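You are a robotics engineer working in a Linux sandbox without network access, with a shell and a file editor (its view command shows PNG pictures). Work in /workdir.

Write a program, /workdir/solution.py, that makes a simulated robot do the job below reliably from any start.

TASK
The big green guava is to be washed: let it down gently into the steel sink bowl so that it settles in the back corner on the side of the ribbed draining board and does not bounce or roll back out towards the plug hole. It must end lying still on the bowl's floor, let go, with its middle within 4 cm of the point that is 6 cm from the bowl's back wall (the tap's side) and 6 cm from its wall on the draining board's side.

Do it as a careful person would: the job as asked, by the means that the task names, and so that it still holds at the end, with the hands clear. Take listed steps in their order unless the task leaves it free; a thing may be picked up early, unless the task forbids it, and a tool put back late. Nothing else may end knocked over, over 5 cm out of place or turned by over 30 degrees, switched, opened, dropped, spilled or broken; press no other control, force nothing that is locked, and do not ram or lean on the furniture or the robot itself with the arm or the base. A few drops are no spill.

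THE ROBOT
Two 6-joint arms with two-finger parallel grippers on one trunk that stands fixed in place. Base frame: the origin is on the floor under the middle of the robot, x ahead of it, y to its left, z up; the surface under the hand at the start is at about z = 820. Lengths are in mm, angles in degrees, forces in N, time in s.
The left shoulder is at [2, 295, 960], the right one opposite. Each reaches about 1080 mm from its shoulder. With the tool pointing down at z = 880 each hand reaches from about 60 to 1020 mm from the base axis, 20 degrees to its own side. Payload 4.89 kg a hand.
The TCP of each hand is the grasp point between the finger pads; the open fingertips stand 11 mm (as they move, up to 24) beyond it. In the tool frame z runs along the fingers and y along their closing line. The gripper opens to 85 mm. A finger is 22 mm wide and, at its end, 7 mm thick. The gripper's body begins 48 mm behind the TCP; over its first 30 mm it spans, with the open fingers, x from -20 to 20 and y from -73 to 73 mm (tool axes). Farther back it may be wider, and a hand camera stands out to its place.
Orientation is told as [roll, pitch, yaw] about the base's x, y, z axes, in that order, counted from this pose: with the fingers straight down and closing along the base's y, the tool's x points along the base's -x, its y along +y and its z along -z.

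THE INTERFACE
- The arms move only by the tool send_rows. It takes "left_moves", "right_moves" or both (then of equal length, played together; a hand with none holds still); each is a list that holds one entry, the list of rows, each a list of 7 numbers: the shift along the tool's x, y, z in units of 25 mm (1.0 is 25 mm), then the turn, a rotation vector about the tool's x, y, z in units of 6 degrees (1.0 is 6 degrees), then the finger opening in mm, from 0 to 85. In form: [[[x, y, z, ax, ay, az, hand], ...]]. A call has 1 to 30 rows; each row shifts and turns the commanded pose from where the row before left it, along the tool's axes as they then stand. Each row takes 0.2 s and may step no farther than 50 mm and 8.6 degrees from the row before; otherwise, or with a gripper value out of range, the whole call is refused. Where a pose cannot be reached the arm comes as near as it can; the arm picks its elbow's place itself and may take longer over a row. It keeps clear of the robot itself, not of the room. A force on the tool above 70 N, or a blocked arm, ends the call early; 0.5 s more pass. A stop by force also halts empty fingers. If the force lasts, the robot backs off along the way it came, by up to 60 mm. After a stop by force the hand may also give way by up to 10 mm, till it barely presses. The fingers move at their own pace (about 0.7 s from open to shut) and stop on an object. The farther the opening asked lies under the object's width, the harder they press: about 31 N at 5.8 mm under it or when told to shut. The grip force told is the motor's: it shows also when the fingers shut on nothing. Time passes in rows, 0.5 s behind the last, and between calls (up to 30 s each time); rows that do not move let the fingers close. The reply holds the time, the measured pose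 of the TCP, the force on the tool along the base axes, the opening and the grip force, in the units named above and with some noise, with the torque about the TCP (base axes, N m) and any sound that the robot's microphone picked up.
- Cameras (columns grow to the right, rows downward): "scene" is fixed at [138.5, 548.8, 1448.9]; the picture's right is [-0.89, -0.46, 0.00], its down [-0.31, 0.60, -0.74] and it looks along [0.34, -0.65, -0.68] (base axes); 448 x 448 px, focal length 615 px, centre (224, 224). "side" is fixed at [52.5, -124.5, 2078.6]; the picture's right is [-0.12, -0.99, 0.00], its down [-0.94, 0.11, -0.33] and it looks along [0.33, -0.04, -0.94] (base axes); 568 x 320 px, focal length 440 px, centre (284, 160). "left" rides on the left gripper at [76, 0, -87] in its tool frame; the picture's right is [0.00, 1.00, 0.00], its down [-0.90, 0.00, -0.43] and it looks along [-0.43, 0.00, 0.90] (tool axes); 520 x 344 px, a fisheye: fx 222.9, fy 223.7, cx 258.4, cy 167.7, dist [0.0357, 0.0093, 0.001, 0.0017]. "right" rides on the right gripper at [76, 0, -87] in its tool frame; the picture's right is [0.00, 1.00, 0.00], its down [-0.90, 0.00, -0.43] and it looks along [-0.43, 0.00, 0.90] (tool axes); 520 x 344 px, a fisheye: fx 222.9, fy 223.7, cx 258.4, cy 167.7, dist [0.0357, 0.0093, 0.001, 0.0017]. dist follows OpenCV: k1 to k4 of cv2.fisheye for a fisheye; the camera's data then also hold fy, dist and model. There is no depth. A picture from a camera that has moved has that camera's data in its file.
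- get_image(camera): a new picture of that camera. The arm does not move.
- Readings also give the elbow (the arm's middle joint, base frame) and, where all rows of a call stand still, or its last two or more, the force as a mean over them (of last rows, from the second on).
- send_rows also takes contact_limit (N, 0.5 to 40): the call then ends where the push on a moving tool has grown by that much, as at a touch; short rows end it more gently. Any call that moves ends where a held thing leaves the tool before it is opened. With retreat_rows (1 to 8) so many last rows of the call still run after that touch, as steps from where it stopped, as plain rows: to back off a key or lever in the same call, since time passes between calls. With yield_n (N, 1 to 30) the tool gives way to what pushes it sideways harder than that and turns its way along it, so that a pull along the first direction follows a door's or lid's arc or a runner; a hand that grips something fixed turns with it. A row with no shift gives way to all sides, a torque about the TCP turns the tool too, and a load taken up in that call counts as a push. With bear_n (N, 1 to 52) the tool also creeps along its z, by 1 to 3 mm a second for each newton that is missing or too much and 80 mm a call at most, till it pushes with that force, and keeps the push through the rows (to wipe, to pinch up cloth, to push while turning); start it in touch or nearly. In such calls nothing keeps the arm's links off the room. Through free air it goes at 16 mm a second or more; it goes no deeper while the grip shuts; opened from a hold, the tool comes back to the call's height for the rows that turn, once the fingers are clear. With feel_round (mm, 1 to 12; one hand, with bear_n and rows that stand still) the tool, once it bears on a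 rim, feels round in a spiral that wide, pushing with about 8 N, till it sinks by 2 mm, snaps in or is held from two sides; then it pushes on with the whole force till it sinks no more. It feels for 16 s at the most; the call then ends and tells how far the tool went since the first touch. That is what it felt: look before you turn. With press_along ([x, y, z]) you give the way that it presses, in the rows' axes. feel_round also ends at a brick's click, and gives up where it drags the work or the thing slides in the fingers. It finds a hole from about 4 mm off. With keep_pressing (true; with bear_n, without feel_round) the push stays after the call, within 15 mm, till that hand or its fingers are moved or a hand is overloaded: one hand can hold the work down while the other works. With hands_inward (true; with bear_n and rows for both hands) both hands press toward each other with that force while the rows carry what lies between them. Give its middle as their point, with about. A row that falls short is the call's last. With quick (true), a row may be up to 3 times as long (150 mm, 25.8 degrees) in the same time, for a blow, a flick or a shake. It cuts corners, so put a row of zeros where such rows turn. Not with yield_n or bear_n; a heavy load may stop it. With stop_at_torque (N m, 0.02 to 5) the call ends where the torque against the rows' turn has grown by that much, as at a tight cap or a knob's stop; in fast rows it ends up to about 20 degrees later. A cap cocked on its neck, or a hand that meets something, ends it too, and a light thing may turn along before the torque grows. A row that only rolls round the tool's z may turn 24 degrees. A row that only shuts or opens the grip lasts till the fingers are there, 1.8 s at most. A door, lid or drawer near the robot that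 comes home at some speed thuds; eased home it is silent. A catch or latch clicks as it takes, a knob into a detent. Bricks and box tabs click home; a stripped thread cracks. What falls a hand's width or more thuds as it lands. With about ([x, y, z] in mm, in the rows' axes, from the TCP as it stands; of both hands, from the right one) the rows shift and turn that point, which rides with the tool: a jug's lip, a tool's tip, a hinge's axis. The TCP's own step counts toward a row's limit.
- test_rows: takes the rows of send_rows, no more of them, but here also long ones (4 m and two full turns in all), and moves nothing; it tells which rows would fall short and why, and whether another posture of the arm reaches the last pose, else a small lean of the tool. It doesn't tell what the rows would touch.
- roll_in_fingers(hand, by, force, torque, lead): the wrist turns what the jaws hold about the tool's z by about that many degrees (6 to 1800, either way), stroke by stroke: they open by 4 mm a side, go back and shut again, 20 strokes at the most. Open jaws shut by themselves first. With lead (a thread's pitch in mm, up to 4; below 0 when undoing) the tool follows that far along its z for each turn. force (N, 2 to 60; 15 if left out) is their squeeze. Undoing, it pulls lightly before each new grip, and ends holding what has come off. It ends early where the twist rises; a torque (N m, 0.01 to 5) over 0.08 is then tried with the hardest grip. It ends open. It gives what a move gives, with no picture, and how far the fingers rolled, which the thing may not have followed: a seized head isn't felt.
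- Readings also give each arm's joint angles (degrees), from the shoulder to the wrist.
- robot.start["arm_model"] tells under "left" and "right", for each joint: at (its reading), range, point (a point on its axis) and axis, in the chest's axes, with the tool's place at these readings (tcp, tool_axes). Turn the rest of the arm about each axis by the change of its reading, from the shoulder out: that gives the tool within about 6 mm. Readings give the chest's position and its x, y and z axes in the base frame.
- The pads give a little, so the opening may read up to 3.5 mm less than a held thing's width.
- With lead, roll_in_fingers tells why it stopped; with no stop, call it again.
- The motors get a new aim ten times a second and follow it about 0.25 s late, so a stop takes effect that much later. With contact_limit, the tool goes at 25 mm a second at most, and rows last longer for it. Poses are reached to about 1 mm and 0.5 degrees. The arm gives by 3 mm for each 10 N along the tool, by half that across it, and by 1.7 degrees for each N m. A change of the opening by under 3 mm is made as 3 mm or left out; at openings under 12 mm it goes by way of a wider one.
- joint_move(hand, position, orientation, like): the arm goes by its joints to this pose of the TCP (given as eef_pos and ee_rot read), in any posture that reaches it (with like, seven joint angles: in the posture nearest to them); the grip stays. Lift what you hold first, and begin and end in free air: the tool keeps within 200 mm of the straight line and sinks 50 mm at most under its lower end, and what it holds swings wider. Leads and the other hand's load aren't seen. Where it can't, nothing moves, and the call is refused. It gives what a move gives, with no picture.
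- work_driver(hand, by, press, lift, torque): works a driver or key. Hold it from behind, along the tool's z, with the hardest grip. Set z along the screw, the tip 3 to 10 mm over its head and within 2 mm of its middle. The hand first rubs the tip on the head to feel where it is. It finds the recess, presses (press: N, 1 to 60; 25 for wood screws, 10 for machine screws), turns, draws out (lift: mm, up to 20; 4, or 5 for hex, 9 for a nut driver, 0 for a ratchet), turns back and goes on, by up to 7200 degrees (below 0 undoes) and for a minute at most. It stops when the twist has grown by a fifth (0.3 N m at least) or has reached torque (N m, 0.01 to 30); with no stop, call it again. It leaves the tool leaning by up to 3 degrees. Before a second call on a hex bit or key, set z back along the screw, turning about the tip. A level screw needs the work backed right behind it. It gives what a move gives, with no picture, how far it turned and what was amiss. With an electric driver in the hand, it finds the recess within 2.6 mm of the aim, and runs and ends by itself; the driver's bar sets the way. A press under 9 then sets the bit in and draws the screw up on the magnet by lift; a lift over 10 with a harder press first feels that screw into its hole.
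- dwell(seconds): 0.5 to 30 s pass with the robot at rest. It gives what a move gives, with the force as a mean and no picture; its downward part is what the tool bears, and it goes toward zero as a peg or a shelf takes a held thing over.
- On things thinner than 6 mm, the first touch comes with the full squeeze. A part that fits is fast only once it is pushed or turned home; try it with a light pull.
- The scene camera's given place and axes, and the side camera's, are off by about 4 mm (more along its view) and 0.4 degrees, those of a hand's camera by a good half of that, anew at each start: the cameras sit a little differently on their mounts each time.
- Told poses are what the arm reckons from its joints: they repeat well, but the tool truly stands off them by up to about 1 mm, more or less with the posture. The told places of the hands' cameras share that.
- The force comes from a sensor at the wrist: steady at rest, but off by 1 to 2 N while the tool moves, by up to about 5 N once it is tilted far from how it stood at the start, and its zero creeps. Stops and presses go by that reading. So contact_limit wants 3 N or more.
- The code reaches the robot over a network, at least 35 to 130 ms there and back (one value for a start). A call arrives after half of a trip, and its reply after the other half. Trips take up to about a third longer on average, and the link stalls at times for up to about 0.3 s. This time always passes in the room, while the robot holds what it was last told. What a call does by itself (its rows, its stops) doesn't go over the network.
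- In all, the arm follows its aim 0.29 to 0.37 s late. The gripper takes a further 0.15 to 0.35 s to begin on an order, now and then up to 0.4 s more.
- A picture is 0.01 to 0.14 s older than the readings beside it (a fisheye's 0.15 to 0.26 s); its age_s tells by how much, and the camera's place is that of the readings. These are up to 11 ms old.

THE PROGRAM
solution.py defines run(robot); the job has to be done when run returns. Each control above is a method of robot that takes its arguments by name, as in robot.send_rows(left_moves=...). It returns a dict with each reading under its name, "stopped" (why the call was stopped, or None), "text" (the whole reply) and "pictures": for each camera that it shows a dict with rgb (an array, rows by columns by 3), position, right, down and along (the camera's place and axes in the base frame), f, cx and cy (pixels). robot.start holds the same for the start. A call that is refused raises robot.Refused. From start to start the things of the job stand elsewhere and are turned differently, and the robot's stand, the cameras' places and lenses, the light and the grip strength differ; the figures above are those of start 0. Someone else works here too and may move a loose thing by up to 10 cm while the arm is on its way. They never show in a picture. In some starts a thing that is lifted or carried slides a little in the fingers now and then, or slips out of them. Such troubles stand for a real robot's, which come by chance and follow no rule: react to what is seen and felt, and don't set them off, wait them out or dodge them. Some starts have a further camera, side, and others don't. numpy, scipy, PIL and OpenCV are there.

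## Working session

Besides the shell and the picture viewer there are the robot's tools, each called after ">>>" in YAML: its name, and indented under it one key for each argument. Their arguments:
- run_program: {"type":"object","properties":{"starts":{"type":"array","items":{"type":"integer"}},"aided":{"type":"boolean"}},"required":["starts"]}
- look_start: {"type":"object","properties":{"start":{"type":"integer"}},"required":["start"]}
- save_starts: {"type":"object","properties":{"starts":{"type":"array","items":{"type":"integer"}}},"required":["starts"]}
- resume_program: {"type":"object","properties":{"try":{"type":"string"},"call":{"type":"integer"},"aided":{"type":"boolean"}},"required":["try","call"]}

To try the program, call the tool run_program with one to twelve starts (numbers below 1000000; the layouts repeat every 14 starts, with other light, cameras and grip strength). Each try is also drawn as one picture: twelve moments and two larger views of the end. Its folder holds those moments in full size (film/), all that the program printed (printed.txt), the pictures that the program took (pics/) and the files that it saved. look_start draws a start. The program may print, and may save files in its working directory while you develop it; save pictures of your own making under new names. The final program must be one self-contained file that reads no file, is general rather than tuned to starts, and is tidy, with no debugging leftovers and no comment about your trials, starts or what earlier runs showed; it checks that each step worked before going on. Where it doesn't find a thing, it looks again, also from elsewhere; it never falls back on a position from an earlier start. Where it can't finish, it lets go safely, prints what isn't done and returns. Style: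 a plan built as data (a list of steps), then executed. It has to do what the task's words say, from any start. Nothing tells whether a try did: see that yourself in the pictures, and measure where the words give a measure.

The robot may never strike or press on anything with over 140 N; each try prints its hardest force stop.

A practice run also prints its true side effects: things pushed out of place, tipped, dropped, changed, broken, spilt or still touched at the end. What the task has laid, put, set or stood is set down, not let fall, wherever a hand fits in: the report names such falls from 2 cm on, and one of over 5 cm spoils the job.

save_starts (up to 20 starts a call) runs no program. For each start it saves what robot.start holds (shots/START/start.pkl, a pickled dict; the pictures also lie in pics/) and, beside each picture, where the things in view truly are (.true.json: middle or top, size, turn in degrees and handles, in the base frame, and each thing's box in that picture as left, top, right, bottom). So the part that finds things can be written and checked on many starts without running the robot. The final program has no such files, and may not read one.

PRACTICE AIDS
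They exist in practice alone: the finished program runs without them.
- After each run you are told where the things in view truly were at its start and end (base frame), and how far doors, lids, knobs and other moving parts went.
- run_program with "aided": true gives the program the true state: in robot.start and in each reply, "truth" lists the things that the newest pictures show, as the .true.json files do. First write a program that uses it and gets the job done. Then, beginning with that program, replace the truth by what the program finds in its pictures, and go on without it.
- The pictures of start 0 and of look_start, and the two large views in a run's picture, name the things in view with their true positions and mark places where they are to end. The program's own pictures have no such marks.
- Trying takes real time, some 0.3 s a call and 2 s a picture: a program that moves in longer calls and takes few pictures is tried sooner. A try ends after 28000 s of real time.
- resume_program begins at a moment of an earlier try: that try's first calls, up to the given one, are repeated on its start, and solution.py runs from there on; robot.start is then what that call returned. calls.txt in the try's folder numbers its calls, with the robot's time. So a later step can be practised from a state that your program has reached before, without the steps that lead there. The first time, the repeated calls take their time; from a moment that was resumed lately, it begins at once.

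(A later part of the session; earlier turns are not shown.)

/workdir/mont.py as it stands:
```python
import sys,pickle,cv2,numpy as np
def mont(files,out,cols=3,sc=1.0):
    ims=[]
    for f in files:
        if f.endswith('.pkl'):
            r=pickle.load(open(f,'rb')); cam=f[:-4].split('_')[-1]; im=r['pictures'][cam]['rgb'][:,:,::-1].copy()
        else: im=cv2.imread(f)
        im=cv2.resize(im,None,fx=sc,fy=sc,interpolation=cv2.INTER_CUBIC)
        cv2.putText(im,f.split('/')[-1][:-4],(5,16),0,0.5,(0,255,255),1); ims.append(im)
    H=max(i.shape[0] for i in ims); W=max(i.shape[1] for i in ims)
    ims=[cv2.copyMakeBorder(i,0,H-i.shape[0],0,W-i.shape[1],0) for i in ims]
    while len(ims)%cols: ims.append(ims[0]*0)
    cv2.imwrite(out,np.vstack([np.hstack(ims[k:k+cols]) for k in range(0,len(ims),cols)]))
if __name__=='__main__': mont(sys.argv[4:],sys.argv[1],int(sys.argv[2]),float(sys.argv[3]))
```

>>> run_program:
  starts: [19,23,25,29,30,31,32,33]
  aided: true

```text
start 19: the program ran to its end; ended at 107 s after 51 calls; force stops 0; side effects: guava was dropped, not set down; guava was let fall 17 cm into its place; picture: runs/010_start19/film.png
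truly, at the start (base frame, mm): guava middle [569.0, -311.0, 853.0], turned 2.0 degrees; sink bowl inside top [560.0, 21.0, 650.0], turned -90.0 degrees; tap spout middle [717.0, 21.0, 1092.0], turned to 0.0 degrees (shut 0.0, open 60.0); tomato middle [396.0, -409.0, 843.0], turned 90.0 degrees; rice bowl middle [520.0, -420.0, 845.0], turned 90.0 degrees; tap lever middle [795.0, -39.0, 892.0], turned to 0.0 degrees (shut 0.0, open 40.0); plug middle [789.0, 195.0, 836.0], turned -90.0 degrees; sponge middle [370.0, 350.0, 836.0]; plate middle [715.0, -450.0, 830.0], turned 90.0 degrees; dish rack middle [672.0, 428.0, 883.0], turned -180.0 degrees; dish soap dispenser head middle [637.0, -770.0, 983.0], slid to -0.0 (shut 0.0, open 18.0); rice bowl middle [520.0, -770.0, 847.0], turned 90.0 degrees; chilli drawer middle [821.0, 437.0, 1099.0], slid to 0.0 (shut 0.0, open 91.0)
truly, at the end (base frame, mm): guava middle [677.0, -132.0, 686.0], turned -73.0 degrees; sink bowl inside top [560.0, 21.0, 650.0], turned -90.0 degrees; tap spout middle [717.0, 21.0, 1092.0], turned to 0.0 degrees (shut 0.0, open 60.0); sponge middle [370.0, 350.0, 836.0]; tap lever middle [795.0, -39.0, 892.0], turned to 0.0 degrees (shut 0.0, open 40.0); rice bowl middle [520.0, -420.0, 845.0], turned 90.0 degrees; dish rack middle [672.0, 428.0, 883.0], turned -180.0 degrees; tomato middle [396.0, -409.0, 843.0], turned 90.0 degrees; chilli drawer middle [821.0, 437.0, 1099.0], slid to 0.0 (shut 0.0, open 91.0); plate middle [715.0, -450.0, 830.0], turned 90.0 degrees
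truly, parts that move: tap spout turns from 0 (shut) to 60 (open) degrees: 0 at the start, 0 to 0 on the way, 0 at the end; tap lever turns from 0 (shut) to 40 (open) degrees: 0 at the start, 0 to 0 on the way, 0 at the end; dish soap dispenser head slides from 0 (shut) to 18 (open) mm: -0 at the start, -0 to -0 on the way, -0 at the end; chilli drawer slides from 0 (shut) to 91 (open) mm: 0 at the start, 0 to 0 on the way, 0 at the end; left sink door turns from 0 (shut) to 100 (open) degrees: 0 at the start, 0 to 0 on the way, 0 at the end
Could not carry it to the corner: the guava has left the fingers.
The guava lies still in the corner, 8 mm from its goal.

start 23: the program ran to its end; ended at 183 s after 129 calls; force stops 0; side effects: guava was dropped, not set down; guava was let fall 20 cm into its place; picture: runs/010_start23/film.png
truly, at the start (base frame, mm): guava middle [494.0, -222.0, 853.0], turned 85.0 degrees; sink bowl inside top [560.0, 71.0, 650.0], turned -90.0 degrees; tap spout middle [717.0, 71.0, 1092.0], turned to 0.0 degrees (shut 0.0, open 60.0); rice bowl middle [520.0, -370.0, 845.0], turned 90.0 degrees; tomato middle [396.0, -359.0, 843.0], turned 90.0 degrees; tap lever middle [795.0, 11.0, 892.0], turned to 0.0 degrees (shut 0.0, open 40.0); plate middle [715.0, -400.0, 830.0], turned 90.0 degrees; plug middle [789.0, 245.0, 836.0], turned -90.0 degrees; sponge middle [370.0, 400.0, 836.0]; dish soap dispenser head middle [637.0, -720.0, 983.0], slid to -0.0 (shut 0.0, open 18.0); dish rack middle [672.0, 478.0, 883.0], turned -180.0 degrees
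truly, at the end (base frame, mm): guava middle [492.0, -21.0, 685.0], turned -13.0 degrees; sink bowl inside top [560.0, 71.0, 650.0], turned -90.0 degrees; tap spout middle [717.0, 71.0, 1092.0], turned to 0.0 degrees (shut 0.0, open 60.0); sponge middle [370.0, 400.0, 836.0]; tap lever middle [795.0, 11.0, 892.0], turned to 0.0 degrees (shut 0.0, open 40.0); rice bowl middle [520.0, -370.0, 845.0], turned 90.0 degrees; dish rack middle [672.0, 478.0, 883.0], turned -180.0 degrees; tomato middle [396.0, -359.0, 843.0], turned 90.0 degrees; chilli drawer middle [821.0, 487.0, 1099.0], slid to 0.0 (shut 0.0, open 91.0)
truly, parts that move: tap spout turns from 0 (shut) to 60 (open) degrees: 0 at the start, 0 to 0 on the way, 0 at the end; tap lever turns from 0 (shut) to 40 (open) degrees: 0 at the start, 0 to 0 on the way, 0 at the end; dish soap dispenser head slides from 0 (shut) to 18 (open) mm: -0 at the start, -0 to -0 on the way, -0 at the end; chilli drawer slides from 0 (shut) to 91 (open) mm: 0 at the start, 0 to 0 on the way, 0 at the end; left sink door turns from 0 (shut) to 100 (open) degrees: 0 at the start, 0 to 0 on the way, 0 at the end
Could not carry it to the corner: the guava has left the fingers.
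Could not take the guava: the guava did not come between the fingers.
Could not take the guava: the guava did not come between the fingers.
Could not take the guava: the guava did not come between the fingers.
Could not take the guava: the guava did not come between the fingers.
Could not take the guava: the guava did not come between the fingers.
Could not take the guava: the guava did not come between the fingers.
Could not take the guava: the guava did not come between the fingers.
Could not take the guava: the guava did not come between the fingers.
Not done: take the guava, lift the guava, carry it to the corner, lower it to the floor, let it go, check where it lies.

start 25: the program ran to its end; ended at 131 s after 72 calls; force stops 0; side effects: none; picture: runs/010_start25/film.png
truly, at the start (base frame, mm): guava middle [363.0, -270.0, 853.0], turned -180.0 degrees; sink bowl inside top [510.0, 71.0, 650.0], turned -90.0 degrees; dish soap dispenser head middle [587.0, -720.0, 983.0], slid to -0.0 (shut 0.0, open 18.0); tap spout middle [667.0, 71.0, 1092.0], turned to 0.0 degrees (shut 0.0, open 60.0); dish soap dispenser middle [600.0, -720.0, 885.0], turned -90.0 degrees; plate middle [665.0, -400.0, 830.0], turned 90.0 degrees; rice bowl middle [470.0, -370.0, 845.0], turned 90.0 degrees; rice bowl middle [470.0, -720.0, 847.0], turned 90.0 degrees; soup bowl middle [770.0, -730.0, 851.0], turned 90.0 degrees; emergency lamp plug middle [833.0, -790.0, 1020.0], turned -90.0 degrees; tap lever middle [745.0, 11.0, 892.0], turned to 0.0 degrees (shut 0.0, open 40.0); emergency lamp cord middle [819.0, -828.0, 1148.0]; tomato middle [346.0, -359.0, 843.0], turned 90.0 degrees
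truly, at the end (base frame, mm): guava middle [627.0, -80.0, 687.0], turned -89.0 degrees; sink bowl inside top [510.0, 71.0, 650.0], turned -90.0 degrees; tap spout middle [667.0, 71.0, 1092.0], turned to 0.0 degrees (shut 0.0, open 60.0); sponge middle [320.0, 400.0, 836.0]; tap lever middle [745.0, 11.0, 892.0], turned to 0.0 degrees (shut 0.0, open 40.0); rice bowl middle [470.0, -370.0, 845.0], turned 90.0 degrees; dish rack middle [622.0, 478.0, 883.0], turned -180.0 degrees; tomato middle [346.0, -359.0, 843.0], turned 90.0 degrees; chilli drawer middle [771.0, 487.0, 1099.0], slid to 0.0 (shut 0.0, open 91.0)
truly, parts that move: dish soap dispenser head slides from 0 (shut) to 18 (open) mm: -0 at the start, -0 to -0 on the way, -0 at the end; tap spout turns from 0 (shut) to 60 (open) degrees: 0 at the start, 0 to 0 on the way, 0 at the end; tap lever turns from 0 (shut) to 40 (open) degrees: 0 at the start, 0 to 0 on the way, 0 at the end; chilli drawer slides from 0 (shut) to 91 (open) mm: 0 at the start, 0 to 0 on the way, 0 at the end; right sink door turns from 0 (shut) to 100 (open) degrees: 0 at the start, 0 to 0 on the way, 0 at the end
Could not carry it to the corner: the guava has left the fingers.
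Could not lift the guava: the right hand's move ended early (stopped in row 5 (right hand): the held thing left the tool; the commanded pose is now the measured one).
The guava lies still in the corner, 7 mm from its goal.

start 29: the program ran to its end; ended at 98 s after 52 calls; force stops 0; side effects: none; picture: runs/010_start29/film.png
truly, at the start (base frame, mm): guava middle [417.0, -248.0, 853.0], turned 1.0 degrees; sink bowl inside top [510.0, 71.0, 650.0], turned -90.0 degrees; tap spout middle [667.0, 71.0, 1092.0], turned to 0.0 degrees (shut 0.0, open 60.0); rice bowl middle [470.0, -370.0, 845.0], turned 90.0 degrees; tomato middle [346.0, -359.0, 843.0], turned 90.0 degrees; dish soap dispenser head middle [587.0, -720.0, 983.0], slid to -0.0 (shut 0.0, open 18.0); tap lever middle [745.0, 11.0, 892.0], turned to 0.0 degrees (shut 0.0, open 40.0); plate middle [665.0, -400.0, 830.0], turned 90.0 degrees; rice bowl middle [470.0, -720.0, 847.0], turned 90.0 degrees; dish soap dispenser middle [600.0, -720.0, 885.0], turned -90.0 degrees; plug middle [739.0, 245.0, 836.0], turned -90.0 degrees; sponge middle [320.0, 400.0, 836.0]
truly, at the end (base frame, mm): guava middle [633.0, -73.0, 684.0], turned -38.0 degrees; sink bowl inside top [510.0, 71.0, 650.0], turned -90.0 degrees; tap spout middle [667.0, 71.0, 1092.0], turned to 0.0 degrees (shut 0.0, open 60.0); sponge middle [320.0, 400.0, 836.0]; tap lever middle [745.0, 11.0, 892.0], turned to 0.0 degrees (shut 0.0, open 40.0); rice bowl middle [470.0, -370.0, 845.0], turned 90.0 degrees; dish rack middle [622.0, 478.0, 883.0], turned -180.0 degrees; tomato middle [346.0, -359.0, 843.0], turned 90.0 degrees; chilli drawer middle [771.0, 487.0, 1099.0], slid to 0.0 (shut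 0.0, open 91.0); plate middle [665.0, -400.0, 830.0], turned 90.0 degrees
truly, parts that move: tap spout turns from 0 (shut) to 60 (open) degrees: 0 at the start, 0 to 0 on the way, 0 at the end; dish soap dispenser head slides from 0 (shut) to 18 (open) mm: -0 at the start, -0 to -0 on the way, -0 at the end; tap lever turns from 0 (shut) to 40 (open) degrees: 0 at the start, 0 to 0 on the way, 0 at the end; chilli drawer slides from 0 (shut) to 91 (open) mm: 0 at the start, 0 to 0 on the way, 0 at the end
Could not carry it to the corner: the guava has left the fingers.
The guava lies still in the corner, 9 mm from its goal.

start 30: the program ran to its end; ended at 109 s after 53 calls; force stops 0; side effects: none; picture: runs/010_start30/film.png
truly, at the start (base frame, mm): guava middle [467.0, -288.0, 853.0], turned -88.0 degrees; sink bowl inside top [510.0, 21.0, 650.0], turned -90.0 degrees; tap spout middle [667.0, 21.0, 1092.0], turned to 0.0 degrees (shut 0.0, open 60.0); plate middle [665.0, -450.0, 830.0], turned 90.0 degrees; rice bowl middle [470.0, -420.0, 845.0], turned 90.0 degrees; dish soap dispenser head middle [587.0, -770.0, 983.0], slid to -0.0 (shut 0.0, open 18.0); dish soap dispenser middle [600.0, -770.0, 885.0], turned -90.0 degrees; tap lever middle [745.0, -39.0, 892.0], turned to 0.0 degrees (shut 0.0, open 40.0); tomato middle [346.0, -409.0, 843.0], turned 90.0 degrees; rice bowl middle [470.0, -770.0, 847.0], turned 90.0 degrees; soup bowl middle [770.0, -780.0, 851.0], turned 90.0 degrees; emergency lamp plug middle [833.0, -840.0, 1020.0], turned -90.0 degrees; plug middle [739.0, 195.0, 836.0], turned -90.0 degrees; emergency lamp cord middle [819.0, -878.0, 1148.0]
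truly, at the end (base frame, mm): guava middle [627.0, -128.0, 686.0], turned -3.0 degrees; sink bowl inside top [510.0, 21.0, 650.0], turned -90.0 degrees; tap spout middle [667.0, 21.0, 1092.0], turned to 0.0 degrees (shut 0.0, open 60.0); sponge middle [320.0, 350.0, 836.0]; tap lever middle [745.0, -39.0, 892.0], turned to 0.0 degrees (shut 0.0, open 40.0); dish rack middle [622.0, 428.0, 883.0], turned -180.0 degrees; rice bowl middle [470.0, -420.0, 845.0], turned 90.0 degrees; tomato middle [346.0, -409.0, 843.0], turned 90.0 degrees; chilli drawer middle [771.0, 437.0, 1099.0], slid to 0.0 (shut 0.0, open 91.0); nutmeg drawer middle [771.0, 437.0, 1167.0], slid to 0.0 (shut 0.0, open 91.0)
truly, parts that move: tap spout turns from 0 (shut) to 60 (open) degrees: 0 at the start, 0 to 0 on the way, 0 at the end; dish soap dispenser head slides from 0 (shut) to 18 (open) mm: -0 at the start, -0 to -0 on the way, -0 at the end; tap lever turns from 0 (shut) to 40 (open) degrees: 0 at the start, 0 to 0 on the way, 0 at the end; chilli drawer slides from 0 (shut) to 91 (open) mm: 0 at the start, 0 to 0 on the way, 0 at the end; nutmeg drawer slides from 0 (shut) to 91 (open) mm: 0 at the start, 0 to 0 on the way, 0 at the end
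Could not carry it to the corner: the guava has left the fingers.
The guava lies still in the corner, 10 mm from its goal.

start 31: the program ran to its end; ended at 96 s after 51 calls; force stops 0; side effects: guava was dropped, not set down; guava was let fall 17 cm into its place; picture: runs/010_start31/film.png
truly, at the start (base frame, mm): guava middle [384.0, -311.0, 853.0], turned 91.0 degrees; sink bowl inside top [510.0, 21.0, 650.0], turned -90.0 degrees; tap spout middle [667.0, 21.0, 1092.0], turned to 0.0 degrees (shut 0.0, open 60.0); dish soap dispenser head middle [587.0, -770.0, 983.0], slid to -0.0 (shut 0.0, open 18.0); rice bowl middle [470.0, -420.0, 845.0], turned 90.0 degrees; dish soap dispenser middle [600.0, -770.0, 885.0], turned -90.0 degrees; rice bowl middle [470.0, -770.0, 847.0], turned 90.0 degrees; tomato middle [346.0, -409.0, 843.0], turned 90.0 degrees; plate middle [665.0, -450.0, 830.0], turned 90.0 degrees; tap lever middle [745.0, -39.0, 892.0], turned to 0.0 degrees (shut 0.0, open 40.0); soup bowl middle [770.0, -780.0, 851.0], turned 90.0 degrees; emergency lamp plug middle [833.0, -840.0, 1020.0], turned -90.0 degrees
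truly, at the end (base frame, mm): guava middle [625.0, -130.0, 686.0], turned -15.0 degrees; sink bowl inside top [510.0, 21.0, 650.0], turned -90.0 degrees; tap spout middle [667.0, 21.0, 1092.0], turned to 0.0 degrees (shut 0.0, open 60.0); sponge middle [320.0, 350.0, 836.0]; tap lever middle [745.0, -39.0, 892.0], turned to 0.0 degrees (shut 0.0, open 40.0); rice bowl middle [470.0, -420.0, 845.0], turned 90.0 degrees; dish rack middle [622.0, 428.0, 883.0], turned -180.0 degrees; tomato middle [346.0, -409.0, 843.0], turned 90.0 degrees; chilli drawer middle [771.0, 437.0, 1099.0], slid to 0.0 (shut 0.0, open 91.0)
truly, parts that move: tap spout turns from 0 (shut) to 60 (open) degrees: 0 at the start, 0 to 0 on the way, 0 at the end; dish soap dispenser head slides from 0 (shut) to 18 (open) mm: -0 at the start, -0 to -0 on the way, -0 at the end; tap lever turns from 0 (shut) to 40 (open) degrees: 0 at the start, 0 to 0 on the way, 0 at the end; chilli drawer slides from 0 (shut) to 91 (open) mm: 0 at the start, 0 to 0 on the way, 0 at the end
Could not carry it to the corner: the guava has left the fingers.
The guava lies still in the corner, 10 mm from its goal.

start 32: the program ran to its end; ended at 103 s after 52 calls; force stops 0; side effects: none; picture: runs/010_start32/film.png
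truly, at the start (base frame, mm): guava middle [374.0, -191.0, 853.0], turned -91.0 degrees; sink bowl inside top [510.0, 120.0, 650.0], turned -90.0 degrees; tap spout middle [667.0, 120.0, 1092.0], turned to 0.0 degrees (shut 0.0, open 60.0); dish soap dispenser head middle [587.0, -670.0, 983.0], slid to -0.0 (shut 0.0, open 18.0); plate middle [665.0, -350.0, 830.0], turned 90.0 degrees; dish soap dispenser middle [600.0, -670.0, 885.0], turned -90.0 degrees; rice bowl middle [470.0, -320.0, 845.0], turned 90.0 degrees; tap lever middle [745.0, 61.0, 892.0], turned to 0.0 degrees (shut 0.0, open 40.0); emergency lamp plug middle [833.0, -740.0, 1020.0], turned -90.0 degrees; soup bowl middle [770.0, -680.0, 851.0], turned 90.0 degrees; emergency lamp cord middle [819.0, -778.0, 1148.0]; rice bowl middle [470.0, -670.0, 847.0], turned 90.0 degrees; tomato middle [345.0, -309.0, 843.0], turned 90.0 degrees
truly, at the end (base frame, mm): guava middle [630.0, -30.0, 682.0], turned -168.0 degrees; sink bowl inside top [510.0, 120.0, 650.0], turned -90.0 degrees; tap spout middle [667.0, 120.0, 1092.0], turned to 0.0 degrees (shut 0.0, open 60.0); sponge middle [320.0, 450.0, 836.0]; tap lever middle [745.0, 61.0, 892.0], turned to 0.0 degrees (shut 0.0, open 40.0); rice bowl middle [470.0, -320.0, 845.0], turned 90.0 degrees; dish rack middle [622.0, 528.0, 883.0], turned -180.0 degrees; tomato middle [345.0, -309.0, 843.0], turned 90.0 degrees; chilli drawer middle [771.0, 536.0, 1099.0], slid to 0.0 (shut 0.0, open 91.0); nutmeg drawer middle [771.0, 536.0, 1167.0], slid to 0.0 (shut 0.0, open 91.0)
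truly, parts that move: tap spout turns from 0 (shut) to 60 (open) degrees: 0 at the start, 0 to 0 on the way, 0 at the end; dish soap dispenser head slides from 0 (shut) to 18 (open) mm: -0 at the start, -0 to -0 on the way, -0 at the end; tap lever turns from 0 (shut) to 40 (open) degrees: 0 at the start, 0 to 0 on the way, 0 at the end; chilli drawer slides from 0 (shut) to 91 (open) mm: 0 at the start, 0 to 0 on the way, 0 at the end; nutmeg drawer slides from 0 (shut) to 91 (open) mm: 0 at the start, 0 to 0 on the way, 0 at the end
Could not carry it to the corner: the guava has left the fingers.
The guava lies still in the corner, 6 mm from its goal.

start 33: the program ran to its end; ended at 169 s after 128 calls; force stops 0; side effects: none; picture: runs/010_start33/film.png
truly, at the start (base frame, mm): guava middle [569.0, -311.0, 853.0], turned 2.0 degrees; sink bowl inside top [560.0, 21.0, 650.0], turned -90.0 degrees; tap spout middle [717.0, 21.0, 1092.0], turned to 0.0 degrees (shut 0.0, open 60.0); rice bowl middle [520.0, -420.0, 845.0], turned 90.0 degrees; tomato middle [396.0, -409.0, 843.0], turned 90.0 degrees; dish soap dispenser head middle [637.0, -770.0, 983.0], slid to -0.0 (shut 0.0, open 18.0); rice bowl middle [520.0, -770.0, 847.0], turned 90.0 degrees; plate middle [715.0, -450.0, 830.0], turned 90.0 degrees; tap lever middle [795.0, -39.0, 892.0], turned to 0.0 degrees (shut 0.0, open 40.0); dish soap dispenser middle [650.0, -770.0, 885.0], turned -90.0 degrees; plug middle [789.0, 195.0, 836.0], turned -90.0 degrees; sponge middle [370.0, 350.0, 836.0]; dish rack middle [672.0, 428.0, 883.0], turned -180.0 degrees
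truly, at the end (base frame, mm): guava middle [659.0, -226.0, 855.0], turned -21.0 degrees; sink bowl inside top [560.0, 21.0, 650.0], turned -90.0 degrees; tap spout middle [717.0, 21.0, 1092.0], turned to 0.0 degrees (shut 0.0, open 60.0); sponge middle [370.0, 350.0, 836.0]; tap lever middle [795.0, -39.0, 892.0], turned to 0.0 degrees (shut 0.0, open 40.0); rice bowl middle [520.0, -420.0, 845.0], turned 90.0 degrees; dish rack middle [672.0, 428.0, 883.0], turned -180.0 degrees; tomato middle [396.0, -409.0, 843.0], turned 90.0 degrees; chilli drawer middle [821.0, 437.0, 1099.0], slid to 0.0 (shut 0.0, open 91.0); plate middle [715.0, -450.0, 830.0], turned 90.0 degrees
truly, parts that move: tap spout turns from 0 (shut) to 60 (open) degrees: 0 at the start, 0 to 0 on the way, 0 at the end; dish soap dispenser head slides from 0 (shut) to 18 (open) mm: -0 at the start, -0 to -0 on the way, -0 at the end; tap lever turns from 0 (shut) to 40 (open) degrees: 0 at the start, 0 to 0 on the way, 0 at the end; chilli drawer slides from 0 (shut) to 91 (open) mm: 0 at the start, 0 to 0 on the way, 0 at the end
Could not carry it to the corner: the guava has left the fingers.
Could not take the guava: the guava did not come between the fingers.
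Could not take the guava: the guava did not come between the fingers.
Could not take the guava: the guava did not come between the fingers.
Could not take the guava: the guava did not come between the fingers.
Could not take the guava: the guava did not come between the fingers.
Could not take the guava: the guava did not come between the fingers.
Could not take the guava: the guava did not come between the fingers.
Could not take the guava: the guava did not come between the fingers.
Not done: take the guava, lift the guava, carry it to the corner, lower it to the floor, let it go, check where it lies.
```

```bash
cd /workdir && for d in runs/010_*; do echo == $d; sed -n '/INJECT/,$p' $d/log.txt | grep -E 'fit_guava|grasp|stopped|>>|heard' | cut -c1-125; done
```

```text
== runs/010_start19
22 send_ R 26 cmd 82.0 t 41.4 [ 109.5 -144.1  -72.9] [-0.2, -9.7, -45.3] F [0.1, 0.2, 0.5] w 82.4 0.2 [  -6.   27. -136.]  he
>> Could not carry it to the corner: the guava has left the fingers.
      fit_guava ([  -6.   28. -135.], 0.82) 0.0s
      grasp ([  -6.   28. -135.  -45.   10.], 17.28) 0.0s
      fit_guava ([  -5.   29. -135.], 0.83) 0.0s
      fit_guava ([  -3.   26. -135.], 0.67) 0.0s
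43 send_ R 30 cmd 70.3 t 90.6 [ 118.7 -152.  -135.4] [-0.3, -10.2, -45.1] F [-0.3, 0.1, -2.3] w 73.3 10.2 [ 116. -154. -136.]
>> The guava lies still in the corner, 8 mm from its goal.
== runs/010_start23
23 send_ R 27 cmd 82.0 t 40.7 [ 105.9 -142.7  -71.1] [-0.4, -9.8, -45.0] F [-0.3, -0.1, 0.3] w 82.1 0.0 [ -66.  -88. -137.]  
>> Could not carry it to the corner: the guava has left the fingers.
      fit_guava ([ -67.  -90. -135.], 0.79) 0.0s
      grasp ([ -67.  -90. -135.  -45.   10.], 17.86) 0.0s
      fit_guava ([ -65.  -87. -135.], 0.79) 0.0s
35 send_ R 17 cmd 85.0 t 58.0 [ -72.3  -86.3 -113.4] [0.1, -10.3, -44.8] F [0.1, -0.3, -0.6] w 84.7 0.1 [ -68.  -90. -137.] s
      fit_guava ([ -64.  -90. -135.], 0.76) 0.0s
>> Could not take the guava: the guava did not come between the fingers.
      fit_guava ([ -68.  -91. -135.], 0.79) 0.0s
      grasp ([ -68.  -91. -135.  -45.   10.], 16.89) 0.0s
      fit_guava ([ -67.  -88. -135.], 0.80) 0.0s
48 send_ R 17 cmd 85.0 t 75.2 [ -74.3  -87.7 -112.1] [0.1, -10.1, -44.8] F [0.2, 0.6, -0.1] w 85.3 0.1 [ -67.  -90. -137.] st
      fit_guava ([ -65.  -90. -135.], 0.79) 0.0s
>> Could not take the guava: the guava did not come between the fingers.
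      fit_guava ([ -68.  -91. -135.], 0.80) 0.0s
      grasp ([ -68.  -91. -135.  -45.   10.], 16.89) 0.0s
      fit_guava ([ -67.  -89. -135.], 0.79) 0.0s
61 send_ R 17 cmd 85.0 t 92.3 [ -74.1  -88.5 -111.5] [-0.1, -10.2, -45.0] F [1.1, 0.4, 0.3] w 85.3 0.5 [ -68.  -90. -137.] st
      fit_guava ([ -66.  -90. -135.], 0.78) 0.0s
>> Could not take the guava: the guava did not come between the fingers.
      fit_guava ([ -68.  -91. -135.], 0.80) 0.0s
      grasp ([ -68.  -91. -135.  -45.   10.], 16.89) 0.0s
      fit_guava ([ -67.  -89. -135.], 0.78) 0.0s
74 send_ R 17 cmd 85.0 t 109.4 [ -74.8  -88.8 -111.4] [0.3, -10.1, -44.8] F [0.1, 0.3, 0.2] w 85.3 0.6 [ -68.  -90. -137.] st
      fit_guava ([ -66.  -90. -135.], 0.79) 0.0s
>> Could not take the guava: the guava did not come between the fingers.
      fit_guava ([ -68.  -92. -135.], 0.79) 0.0s
      grasp ([ -68.  -92. -135.  -45.   10.], 16.89) 0.0s
      fit_guava ([ -67.  -89. -135.], 0.79) 0.0s
87 send_ R 17 cmd 85.0 t 126.5 [ -74.3  -89.2 -112.1] [0.4, -10.1, -44.6] F [0.1, 0.2, -1.0] w 85.3 0.0 [ -68.  -91. -137.] s
      fit_guava ([ -66.  -91. -135.], 0.76) 0.0s
>> Could not take the guava: the guava did not come between the fingers.
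      fit_guava ([ -68.  -92. -135.], 0.80) 0.0s
      grasp ([ -68.  -92. -135.  -45.   10.], 16.89) 0.0s
      fit_guava ([ -67.  -90. -135.], 0.78) 0.0s
100 send_ R 17 cmd 85.0 t 143.6 [ -74.1  -89.8 -112. ] [0.1, -9.6, -44.5] F [0.8, 0.6, -0.7] w 85.3 0.2 [ -68.  -91. -137.] s
      fit_guava ([ -66.  -91. -135.], 0.78) 0.0s
>> Could not take the guava: the guava did not come between the fingers.
      fit_guava ([ -69.  -93. -135.], 0.80) 0.0s
      grasp ([ -69.  -93. -135.  -45.   10.], 15.92) 0.0s
      fit_guava ([ -68.  -90. -135.], 0.80) 0.0s
113 send_ R 17 cmd 85.0 t 160.8 [ -74.6  -89.1 -112.7] [0.3, -10.0, -44.9] F [0.5, 0.5, -0.8] w 84.7 0.0 [ -68.  -92. -137.] 
      fit_guava ([ -66.  -92. -135.], 0.78) 0.0s
>> Could not take the guava: the guava did not come between the fingers.
      fit_guava ([ -69.  -93. -135.], 0.80) 0.0s
      grasp ([ -69.  -93. -135.  -45.   10.], 15.92) 0.0s
      fit_guava ([ -68.  -90. -135.], 0.80) 0.0s
126 send_ R 17 cmd 85.0 t 177.8 [ -75.5  -90.  -111.3] [0.0, -9.9, -45.0] F [1.1, 0.7, -0.1] w 85.3 0.3 [ -68.  -92. -137.] s
      fit_guava ([ -67.  -92. -135.], 0.77) 0.0s
>> Could not take the guava: the guava did not come between the fingers.
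>> Not done: take the guava, lift the guava, carry it to the corner, lower it to the floor, let it go, check where it lies.
== runs/010_start25
23 send_ R 30 cmd 82.0 t 43.6 [ 109.4 -142.6  -29.4] [0.4, -9.8, -45.5] F [0.1, 0.8, 0.4] w 82.0 0.1 [  83. -170. -137.]  hea
>> Could not carry it to the corner: the guava has left the fingers.
      fit_guava ([  82. -172. -135.], 0.70) 0.0s
      grasp ([  82. -172. -135.  -90.   18.], 14.71) 0.4s
      fit_guava ([  84. -170. -135.], 0.69) 0.0s
      fit_guava ([  85. -170. -135.], 0.39) 0.0s
42 send_ R 5 cmd 66.8 t 74.8 [  81.9 -161.8 -109.3] [-0.5, -17.7, -90.0] F [-0.3, 0.0, -1.1] w 67.2 0.9 [  82. -169. -133.] s
>> Could not lift the guava: the right hand's move ended early (stopped in row 5 (right hand): the held thing left the tool; 
      fit_guava ([  73. -165. -135.], 0.68) 0.0s
      grasp ([  73. -165. -135.  -90.   10.], 12.26) 0.1s
      fit_guava ([  74. -164. -135.], 0.69) 0.0s
      fit_guava ([  73. -164. -135.], 0.57) 0.0s
64 send_ R 30 cmd 61.9 t 115.6 [ 117.1 -150.  -132. ] [0.0, -10.0, -45.1] F [0.3, 0.5, -1.4] w 68.4 10.7 [ 119. -149. -134.] 
>> The guava lies still in the corner, 7 mm from its goal.
== runs/010_start29
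>> Could not carry it to the corner: the guava has left the fingers.
      fit_guava ([  55. -240.   31.], 0.67) 0.0s
      grasp ([  55. -240.   31.  -45.   10.], 16.82) 0.0s
      fit_guava ([  54. -241.   31.], 0.80) 0.0s
      fit_guava ([  54. -241.   31.], 0.84) 0.0s
44 send_ R 30 cmd 67.9 t 82.5 [ 118.5 -149.  -136. ] [-0.1, -10.3, -45.3] F [-0.3, 0.1, -1.3] w 73.4 13.5 [ 123. -148. -133.]
>> The guava lies still in the corner, 9 mm from its goal.
== runs/010_start30
23 send_ R 26 cmd 82.0 t 42.5 [ 109.  -142.8  -75.2] [-0.1, -9.8, -44.9] F [-0.4, -0.2, -0.3] w 82.9 0.1 [   1.  -52. -136.] 
>> Could not carry it to the corner: the guava has left the fingers.
      fit_guava ([   2.  -50. -135.], 0.72) 0.0s
      grasp ([   2.  -50. -135.  -45.   10.], 16.64) 0.0s
      fit_guava ([   4.  -54. -135.], 0.79) 0.0s
      fit_guava ([   4.  -56. -135.], 0.70) 0.0s
45 send_ R 30 cmd 65.6 t 92.5 [ 118.5 -150.1 -137.5] [-0.1, -9.8, -45.0] F [-0.2, 0.2, -2.7] w 69.7 11.7 [ 117. -149. -136.] 
>> The guava lies still in the corner, 10 mm from its goal.
== runs/010_start31
22 send_ R 30 cmd 82.0 t 41.1 [ 110.4 -144.6  -43.6] [0.0, -10.1, -45.0] F [-0.7, 0.1, 0.7] w 82.5 0.1 [ -82. -115. -136.]  h
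>> Could not carry it to the corner: the guava has left the fingers.
      fit_guava ([ -83. -114. -135.], 0.79) 0.0s
      grasp ([ -83. -114. -135.  -60.   10.], 20.82) 0.1s
      fit_guava ([ -82. -114. -135.], 0.82) 0.0s
      fit_guava ([ -82. -115. -135.], 0.65) 0.0s
43 send_ R 30 cmd 70.6 t 80.3 [ 116.5 -150.3 -133.5] [0.0, -10.2, -45.2] F [0.0, -0.3, -1.8] w 73.7 10.5 [ 115. -151. -136.] 
>> The guava lies still in the corner, 10 mm from its goal.
== runs/010_start32
>> Could not carry it to the corner: the guava has left the fingers.
      fit_guava ([  69. -346.   31.], 0.70) 0.0s
      grasp ([  69. -346.   31.  -45.   10.], 16.82) 0.0s
      fit_guava ([  69. -341.   31.], 0.84) 0.0s
      fit_guava ([  68. -342.   31.], 0.74) 0.0s
44 send_ R 30 cmd 67.4 t 87.0 [ 116.6 -147.1 -131.8] [-0.3, -9.8, -44.5] F [-0.8, -0.1, -1.9] w 71.3 18.9 [ 120. -150. -140.]
>> The guava lies still in the corner, 6 mm from its goal.
== runs/010_start33
>> Could not carry it to the corner: the guava has left the fingers.
      fit_guava ([  96. -244.   31.], 0.81) 0.0s
      grasp ([  96. -244.   31.  -45.   10.], 16.82) 0.0s
      fit_guava ([  97. -245.   31.], 0.87) 0.0s
34 send_ R 18 cmd 85.0 t 57.6 [  94.5 -241.8   56.7] [0.2, -10.0, -45.0] F [-0.4, 0.0, -0.4] w 85.2 0.7 [  97. -245.   33.] s
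      fit_guava ([  97. -246.   31.], 0.87) 0.0s
>> Could not take the guava: the guava did not come between the fingers.
      fit_guava ([  96. -245.   31.], 0.82) 0.0s
      grasp ([  96. -245.   31.  -45.   10.], 16.82) 0.0s
      fit_guava ([  97. -246.   31.], 0.87) 0.0s
47 send_ R 18 cmd 85.0 t 73.1 [  94.5 -242.5   55.9] [0.1, -10.1, -44.8] F [-0.1, -0.5, -0.2] w 85.2 0.3 [  97. -245.   33.] 
      fit_guava ([  98. -246.   31.], 0.87) 0.0s
>> Could not take the guava: the guava did not come between the fingers.
      fit_guava ([  97. -245.   31.], 0.82) 0.0s
      grasp ([  97. -245.   31.  -45.   10.], 16.82) 0.0s
      fit_guava ([  98. -245.   31.], 0.88) 0.0s
60 send_ R 17 cmd 85.0 t 88.2 [  95.7 -241.9   56.4] [-0.2, -10.0, -45.0] F [-0.7, -0.2, -0.3] w 85.2 0.5 [  98. -245.   33.]
      fit_guava ([  98. -246.   31.], 0.87) 0.0s
>> Could not take the guava: the guava did not come between the fingers.
      fit_guava ([  97. -244.   31.], 0.82) 0.0s
      grasp ([  97. -244.   31.  -45.   10.], 16.82) 0.0s
      fit_guava ([  98. -245.   31.], 0.88) 0.0s
73 send_ R 17 cmd 85.0 t 103.6 [  95.1 -241.2   56.6] [0.1, -9.9, -45.0] F [-0.1, -0.4, -0.1] w 85.2 0.3 [  98. -245.   33.] 
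      fit_guava ([  99. -247.   31.], 0.87) 0.0s
>> Could not take the guava: the guava did not come between the fingers.
      fit_guava ([  98. -245.   31.], 0.82) 0.0s
      grasp ([  98. -245.   31.  -45.   10.], 16.82) 0.0s
      fit_guava ([  98. -246.   31.], 0.87) 0.0s
86 send_ R 17 cmd 85.0 t 118.9 [  95.  -243.1   55.3] [0.0, -9.7, -44.6] F [0.0, 0.3, 0.1] w 85.2 0.4 [  98. -246.   33.] sto
      fit_guava ([  99. -247.   31.], 0.87) 0.0s
>> Could not take the guava: the guava did not come between the fingers.
      fit_guava ([  98. -245.   31.], 0.82) 0.0s
      grasp ([  98. -245.   31.  -45.   10.], 16.82) 0.0s
      fit_guava ([  99. -246.   31.], 0.87) 0.0s
99 send_ R 17 cmd 85.0 t 134.1 [  95.4 -241.9   55.9] [-0.1, -10.1, -44.6] F [-0.4, -0.3, 0.1] w 85.2 0.1 [  99. -246.   33.]
      fit_guava ([  99. -247.   31.], 0.88) 0.0s
>> Could not take the guava: the guava did not come between the fingers.
      fit_guava ([  98. -246.   31.], 0.83) 0.0s
      grasp ([  98. -246.   31.  -45.   10.], 16.82) 0.0s
      fit_guava ([  99. -247.   31.], 0.88) 0.0s
112 send_ R 17 cmd 85.0 t 149.2 [  95.7 -242.9   56. ] [0.2, -9.8, -44.9] F [-0.3, 0.0, 0.0] w 85.2 0.1 [  99. -246.   33.] s
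      fit_guava ([  99. -247.   31.], 0.88) 0.0s
>> Could not take the guava: the guava did not come between the fingers.
      fit_guava ([  98. -246.   31.], 0.83) 0.0s
      grasp ([  98. -246.   31.  -45.   10.], 16.82) 0.0s
      fit_guava ([  99. -247.   31.], 0.87) 0.0s
125 send_ R 17 cmd 85.0 t 164.5 [  97.  -243.4   56.6] [0.0, -10.1, -44.8] F [-0.6, -0.1, -0.1] w 85.2 0.8 [  99. -247.   33.
      fit_guava ([ 100. -248.   31.], 0.87) 0.0s
>> Could not take the guava: the guava did not come between the fingers.
>> Not done: take the guava, lift the guava, carry it to the corner, lower it to the floor, let it go, check where it lies.
```

```bash
cd /workdir && f() { ls runs/010_start$1/pics/*_right.png | sed -n "$2p"; }; python3 mont.py m1.png 3 1 $(f 23 13) $(f 33 13) $(f 25 13) $(f 23 14) $(f 33 14) $(f 25 14); sed -n '/grasp (\[  82/,/Could not lift/p' runs/010_start25/log.txt | cut -c1-150;  sed -n '/grasp (\[  73/,/landing/p' runs/010_start25/log.txt | cut -c1-150
```

```text
      grasp ([  82. -172. -135.  -90.   18.], 14.71) 0.4s
      route (list[8], 14.71) 0.1s
34 send_ R 29 cmd 85.0 t 61.8 [  79.5 -153.9  -71.9] [0.2, -18.3, -90.3] F [-0.1, 0.2, 0.9] w 84.8 0.0 [  83. -170. -137.] 
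35 image right None true [  83. -170. -137.]
      fit_guava ([  84. -170. -135.], 0.69) 0.0s
36 send_ R 17 cmd 85.0 t 66.0 [  82.1 -169.7 -134.1] [0.2, -18.3, -90.3] F [0.6, 0.0, 0.6] w 84.8 0.1 [  83. -170. -137.] 
37 image right None true [  83. -170. -137.]
      fit_guava ([  85. -170. -135.], 0.39) 0.0s
38 send_ R 4 cmd 79.6 t 67.8 [  82.  -169.7 -134.1] [0.2, -17.8, -89.8] F [0.3, 0.2, 0.6] w 80.0 0.0 [  83. -170. -137.] 
39 send_ R 4 cmd 74.2 t 69.7 [  82.  -169.7 -133.9] [0.2, -17.8, -89.9] F [0.4, 0.3, 0.7] w 75.2 2.6 [  85. -170. -137.] 
40 send_ R 4 cmd 69.9 t 71.5 [  82.1 -169.5 -133.7] [0.4, -17.8, -89.9] F [-0.1, 0.1, 3.3] w 74.0 7.6 [  85. -170. -137.] 
41 send_ R 4 cmd 66.8 t 73.4 [  81.8 -169.1 -133.1] [0.5, -18.2, -89.9] F [2.0, 0.0, 3.1] w 72.8 12.5 [  85. -170. -137.] 
42 send_ R 5 cmd 66.8 t 74.8 [  81.9 -161.8 -109.3] [-0.5, -17.7, -90.0] F [-0.3, 0.0, -1.1] w 67.2 0.9 [  82. -169. -133.] stopped in row 5 (right ha
>> Could not lift the guava: the right hand's move ended early (stopped in row 5 (right hand): the held thing left the tool; the commanded pose is now
      grasp ([  73. -165. -135.  -90.   10.], 12.26) 0.1s
      route (list[2], 33.39) 0.0s
52 send_ R 21 cmd 85.0 t 90.3 [  69.6 -155.4  -72.2] [-0.3, -10.0, -90.4] F [0.0, 0.3, 0.7] w 85.2 0.0 [  73. -163. -135.] 
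53 image right None true [  73. -163. -135.]
      fit_guava ([  74. -164. -135.], 0.69) 0.0s
54 send_ R 17 cmd 85.0 t 94.5 [  71.3 -163.4 -133.4] [0.3, -10.0, -89.9] F [0.4, 0.1, 1.1] w 85.2 0.2 [  73. -163. -135.] 
55 image right None true [  73. -163. -135.]
      fit_guava ([  73. -164. -135.], 0.57) 0.0s
56 send_ R 4 cmd 79.7 t 96.5 [  71.3 -163.4 -133.5] [0.3, -10.0, -89.9] F [0.5, 0.0, 1.1] w 80.4 0.0 [  73. -163. -135.] 
57 send_ R 4 cmd 74.2 t 98.1 [  71.2 -163.4 -133.5] [0.3, -10.0, -89.9] F [-0.3, 0.2, 0.9] w 74.4 0.3 [  73. -163. -135.] 
58 send_ R 4 cmd 69.0 t 100.0 [  71.2 -163.3 -133.1] [0.4, -10.0, -89.9] F [0.2, 0.2, 1.9] w 71.2 3.5 [  74. -163. -135.] 
59 send_ R 4 cmd 65.0 t 101.7 [  71.7 -163.3 -133. ] [0.6, -10.0, -89.9] F [1.2, -0.7, 3.4] w 70.0 9.8 [  75. -163. -135.] 
60 send_ R 4 cmd 61.9 t 103.6 [  72.1 -163.3 -132.8] [0.4, -10.1, -89.9] F [1.6, -0.6, 3.8] w 69.6 12.2 [  74. -163. -135.] 
61 send_ R 5 cmd 61.9 t 105.2 [  71.6 -158.7 -106.5] [-0.1, -10.1, -89.8] F [0.6, 0.1, -2.2] w 69.2 12.9 [  74. -158. -109.] 
      landing [ 120. -150. -135.  -45.   10.] 0.0s
```

View /workdir/m1.png

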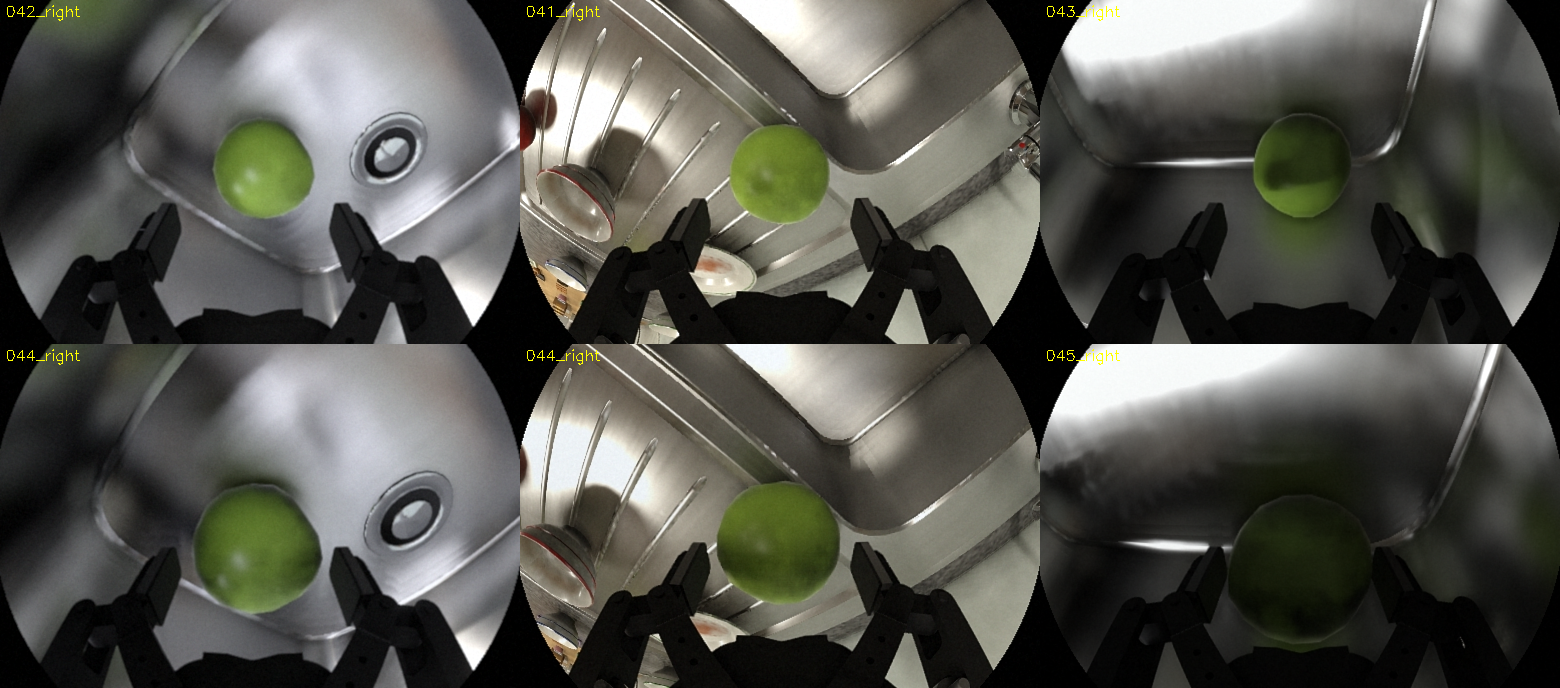

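```bash
cd /workdir && grep -h '^35 \|^34 ' runs/010_start23/log.txt runs/010_start33/log.txt | cut -c1-260; python3 - <<'E'
import cv2,numpy as np,glob
out=[]
for n in (23,33):
    fs=sorted(glob.glob(f'runs/010_start{n}/pics/*_right.png')); row=[]
    for k in (8,10,11,12,13):
        im=cv2.imread(fs[k]); hsv=cv2.cvtColor(im,cv2.COLOR_BGR2HSV); m=(hsv[...,0]>30)&(hsv[...,0]<55)&(hsv[...,1]>110)&(hsv[...,2]>50); m[:, :120]=0
        ys,xs=np.nonzero(m); cx,cy=int(np.median(xs)),int(np.median(ys)); r=int(np.sqrt(m.sum()/3.14)*1.7)
        c=cv2.getRectSubPix(im,(2*r,2*r),(cx,cy)); row.append(cv2.resize(c,(310,310),interpolation=cv2.INTER_CUBIC))
    out.append(np.hstack(row))
cv2.imwrite('m1.png',np.vstack(out))
E
```

```text
34 image right None true [ -66.  -88. -137.]
35 send_ R 17 cmd 85.0 t 58.0 [ -72.3  -86.3 -113.4] [0.1, -10.3, -44.8] F [0.1, -0.3, -0.6] w 84.7 0.1 [ -68.  -90. -137.] stopped in row 14 (right hand): the force on the tool changed by as much as was asked; the
34 send_ R 18 cmd 85.0 t 57.6 [  94.5 -241.8   56.7] [0.2, -10.0, -45.0] F [-0.4, 0.0, -0.4] w 85.2 0.7 [  97. -245.   33.] stopped in row 12 (right hand): the force on the tool changed by as much as was asked; the
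35 image right None true [  97. -245.   33.]
```

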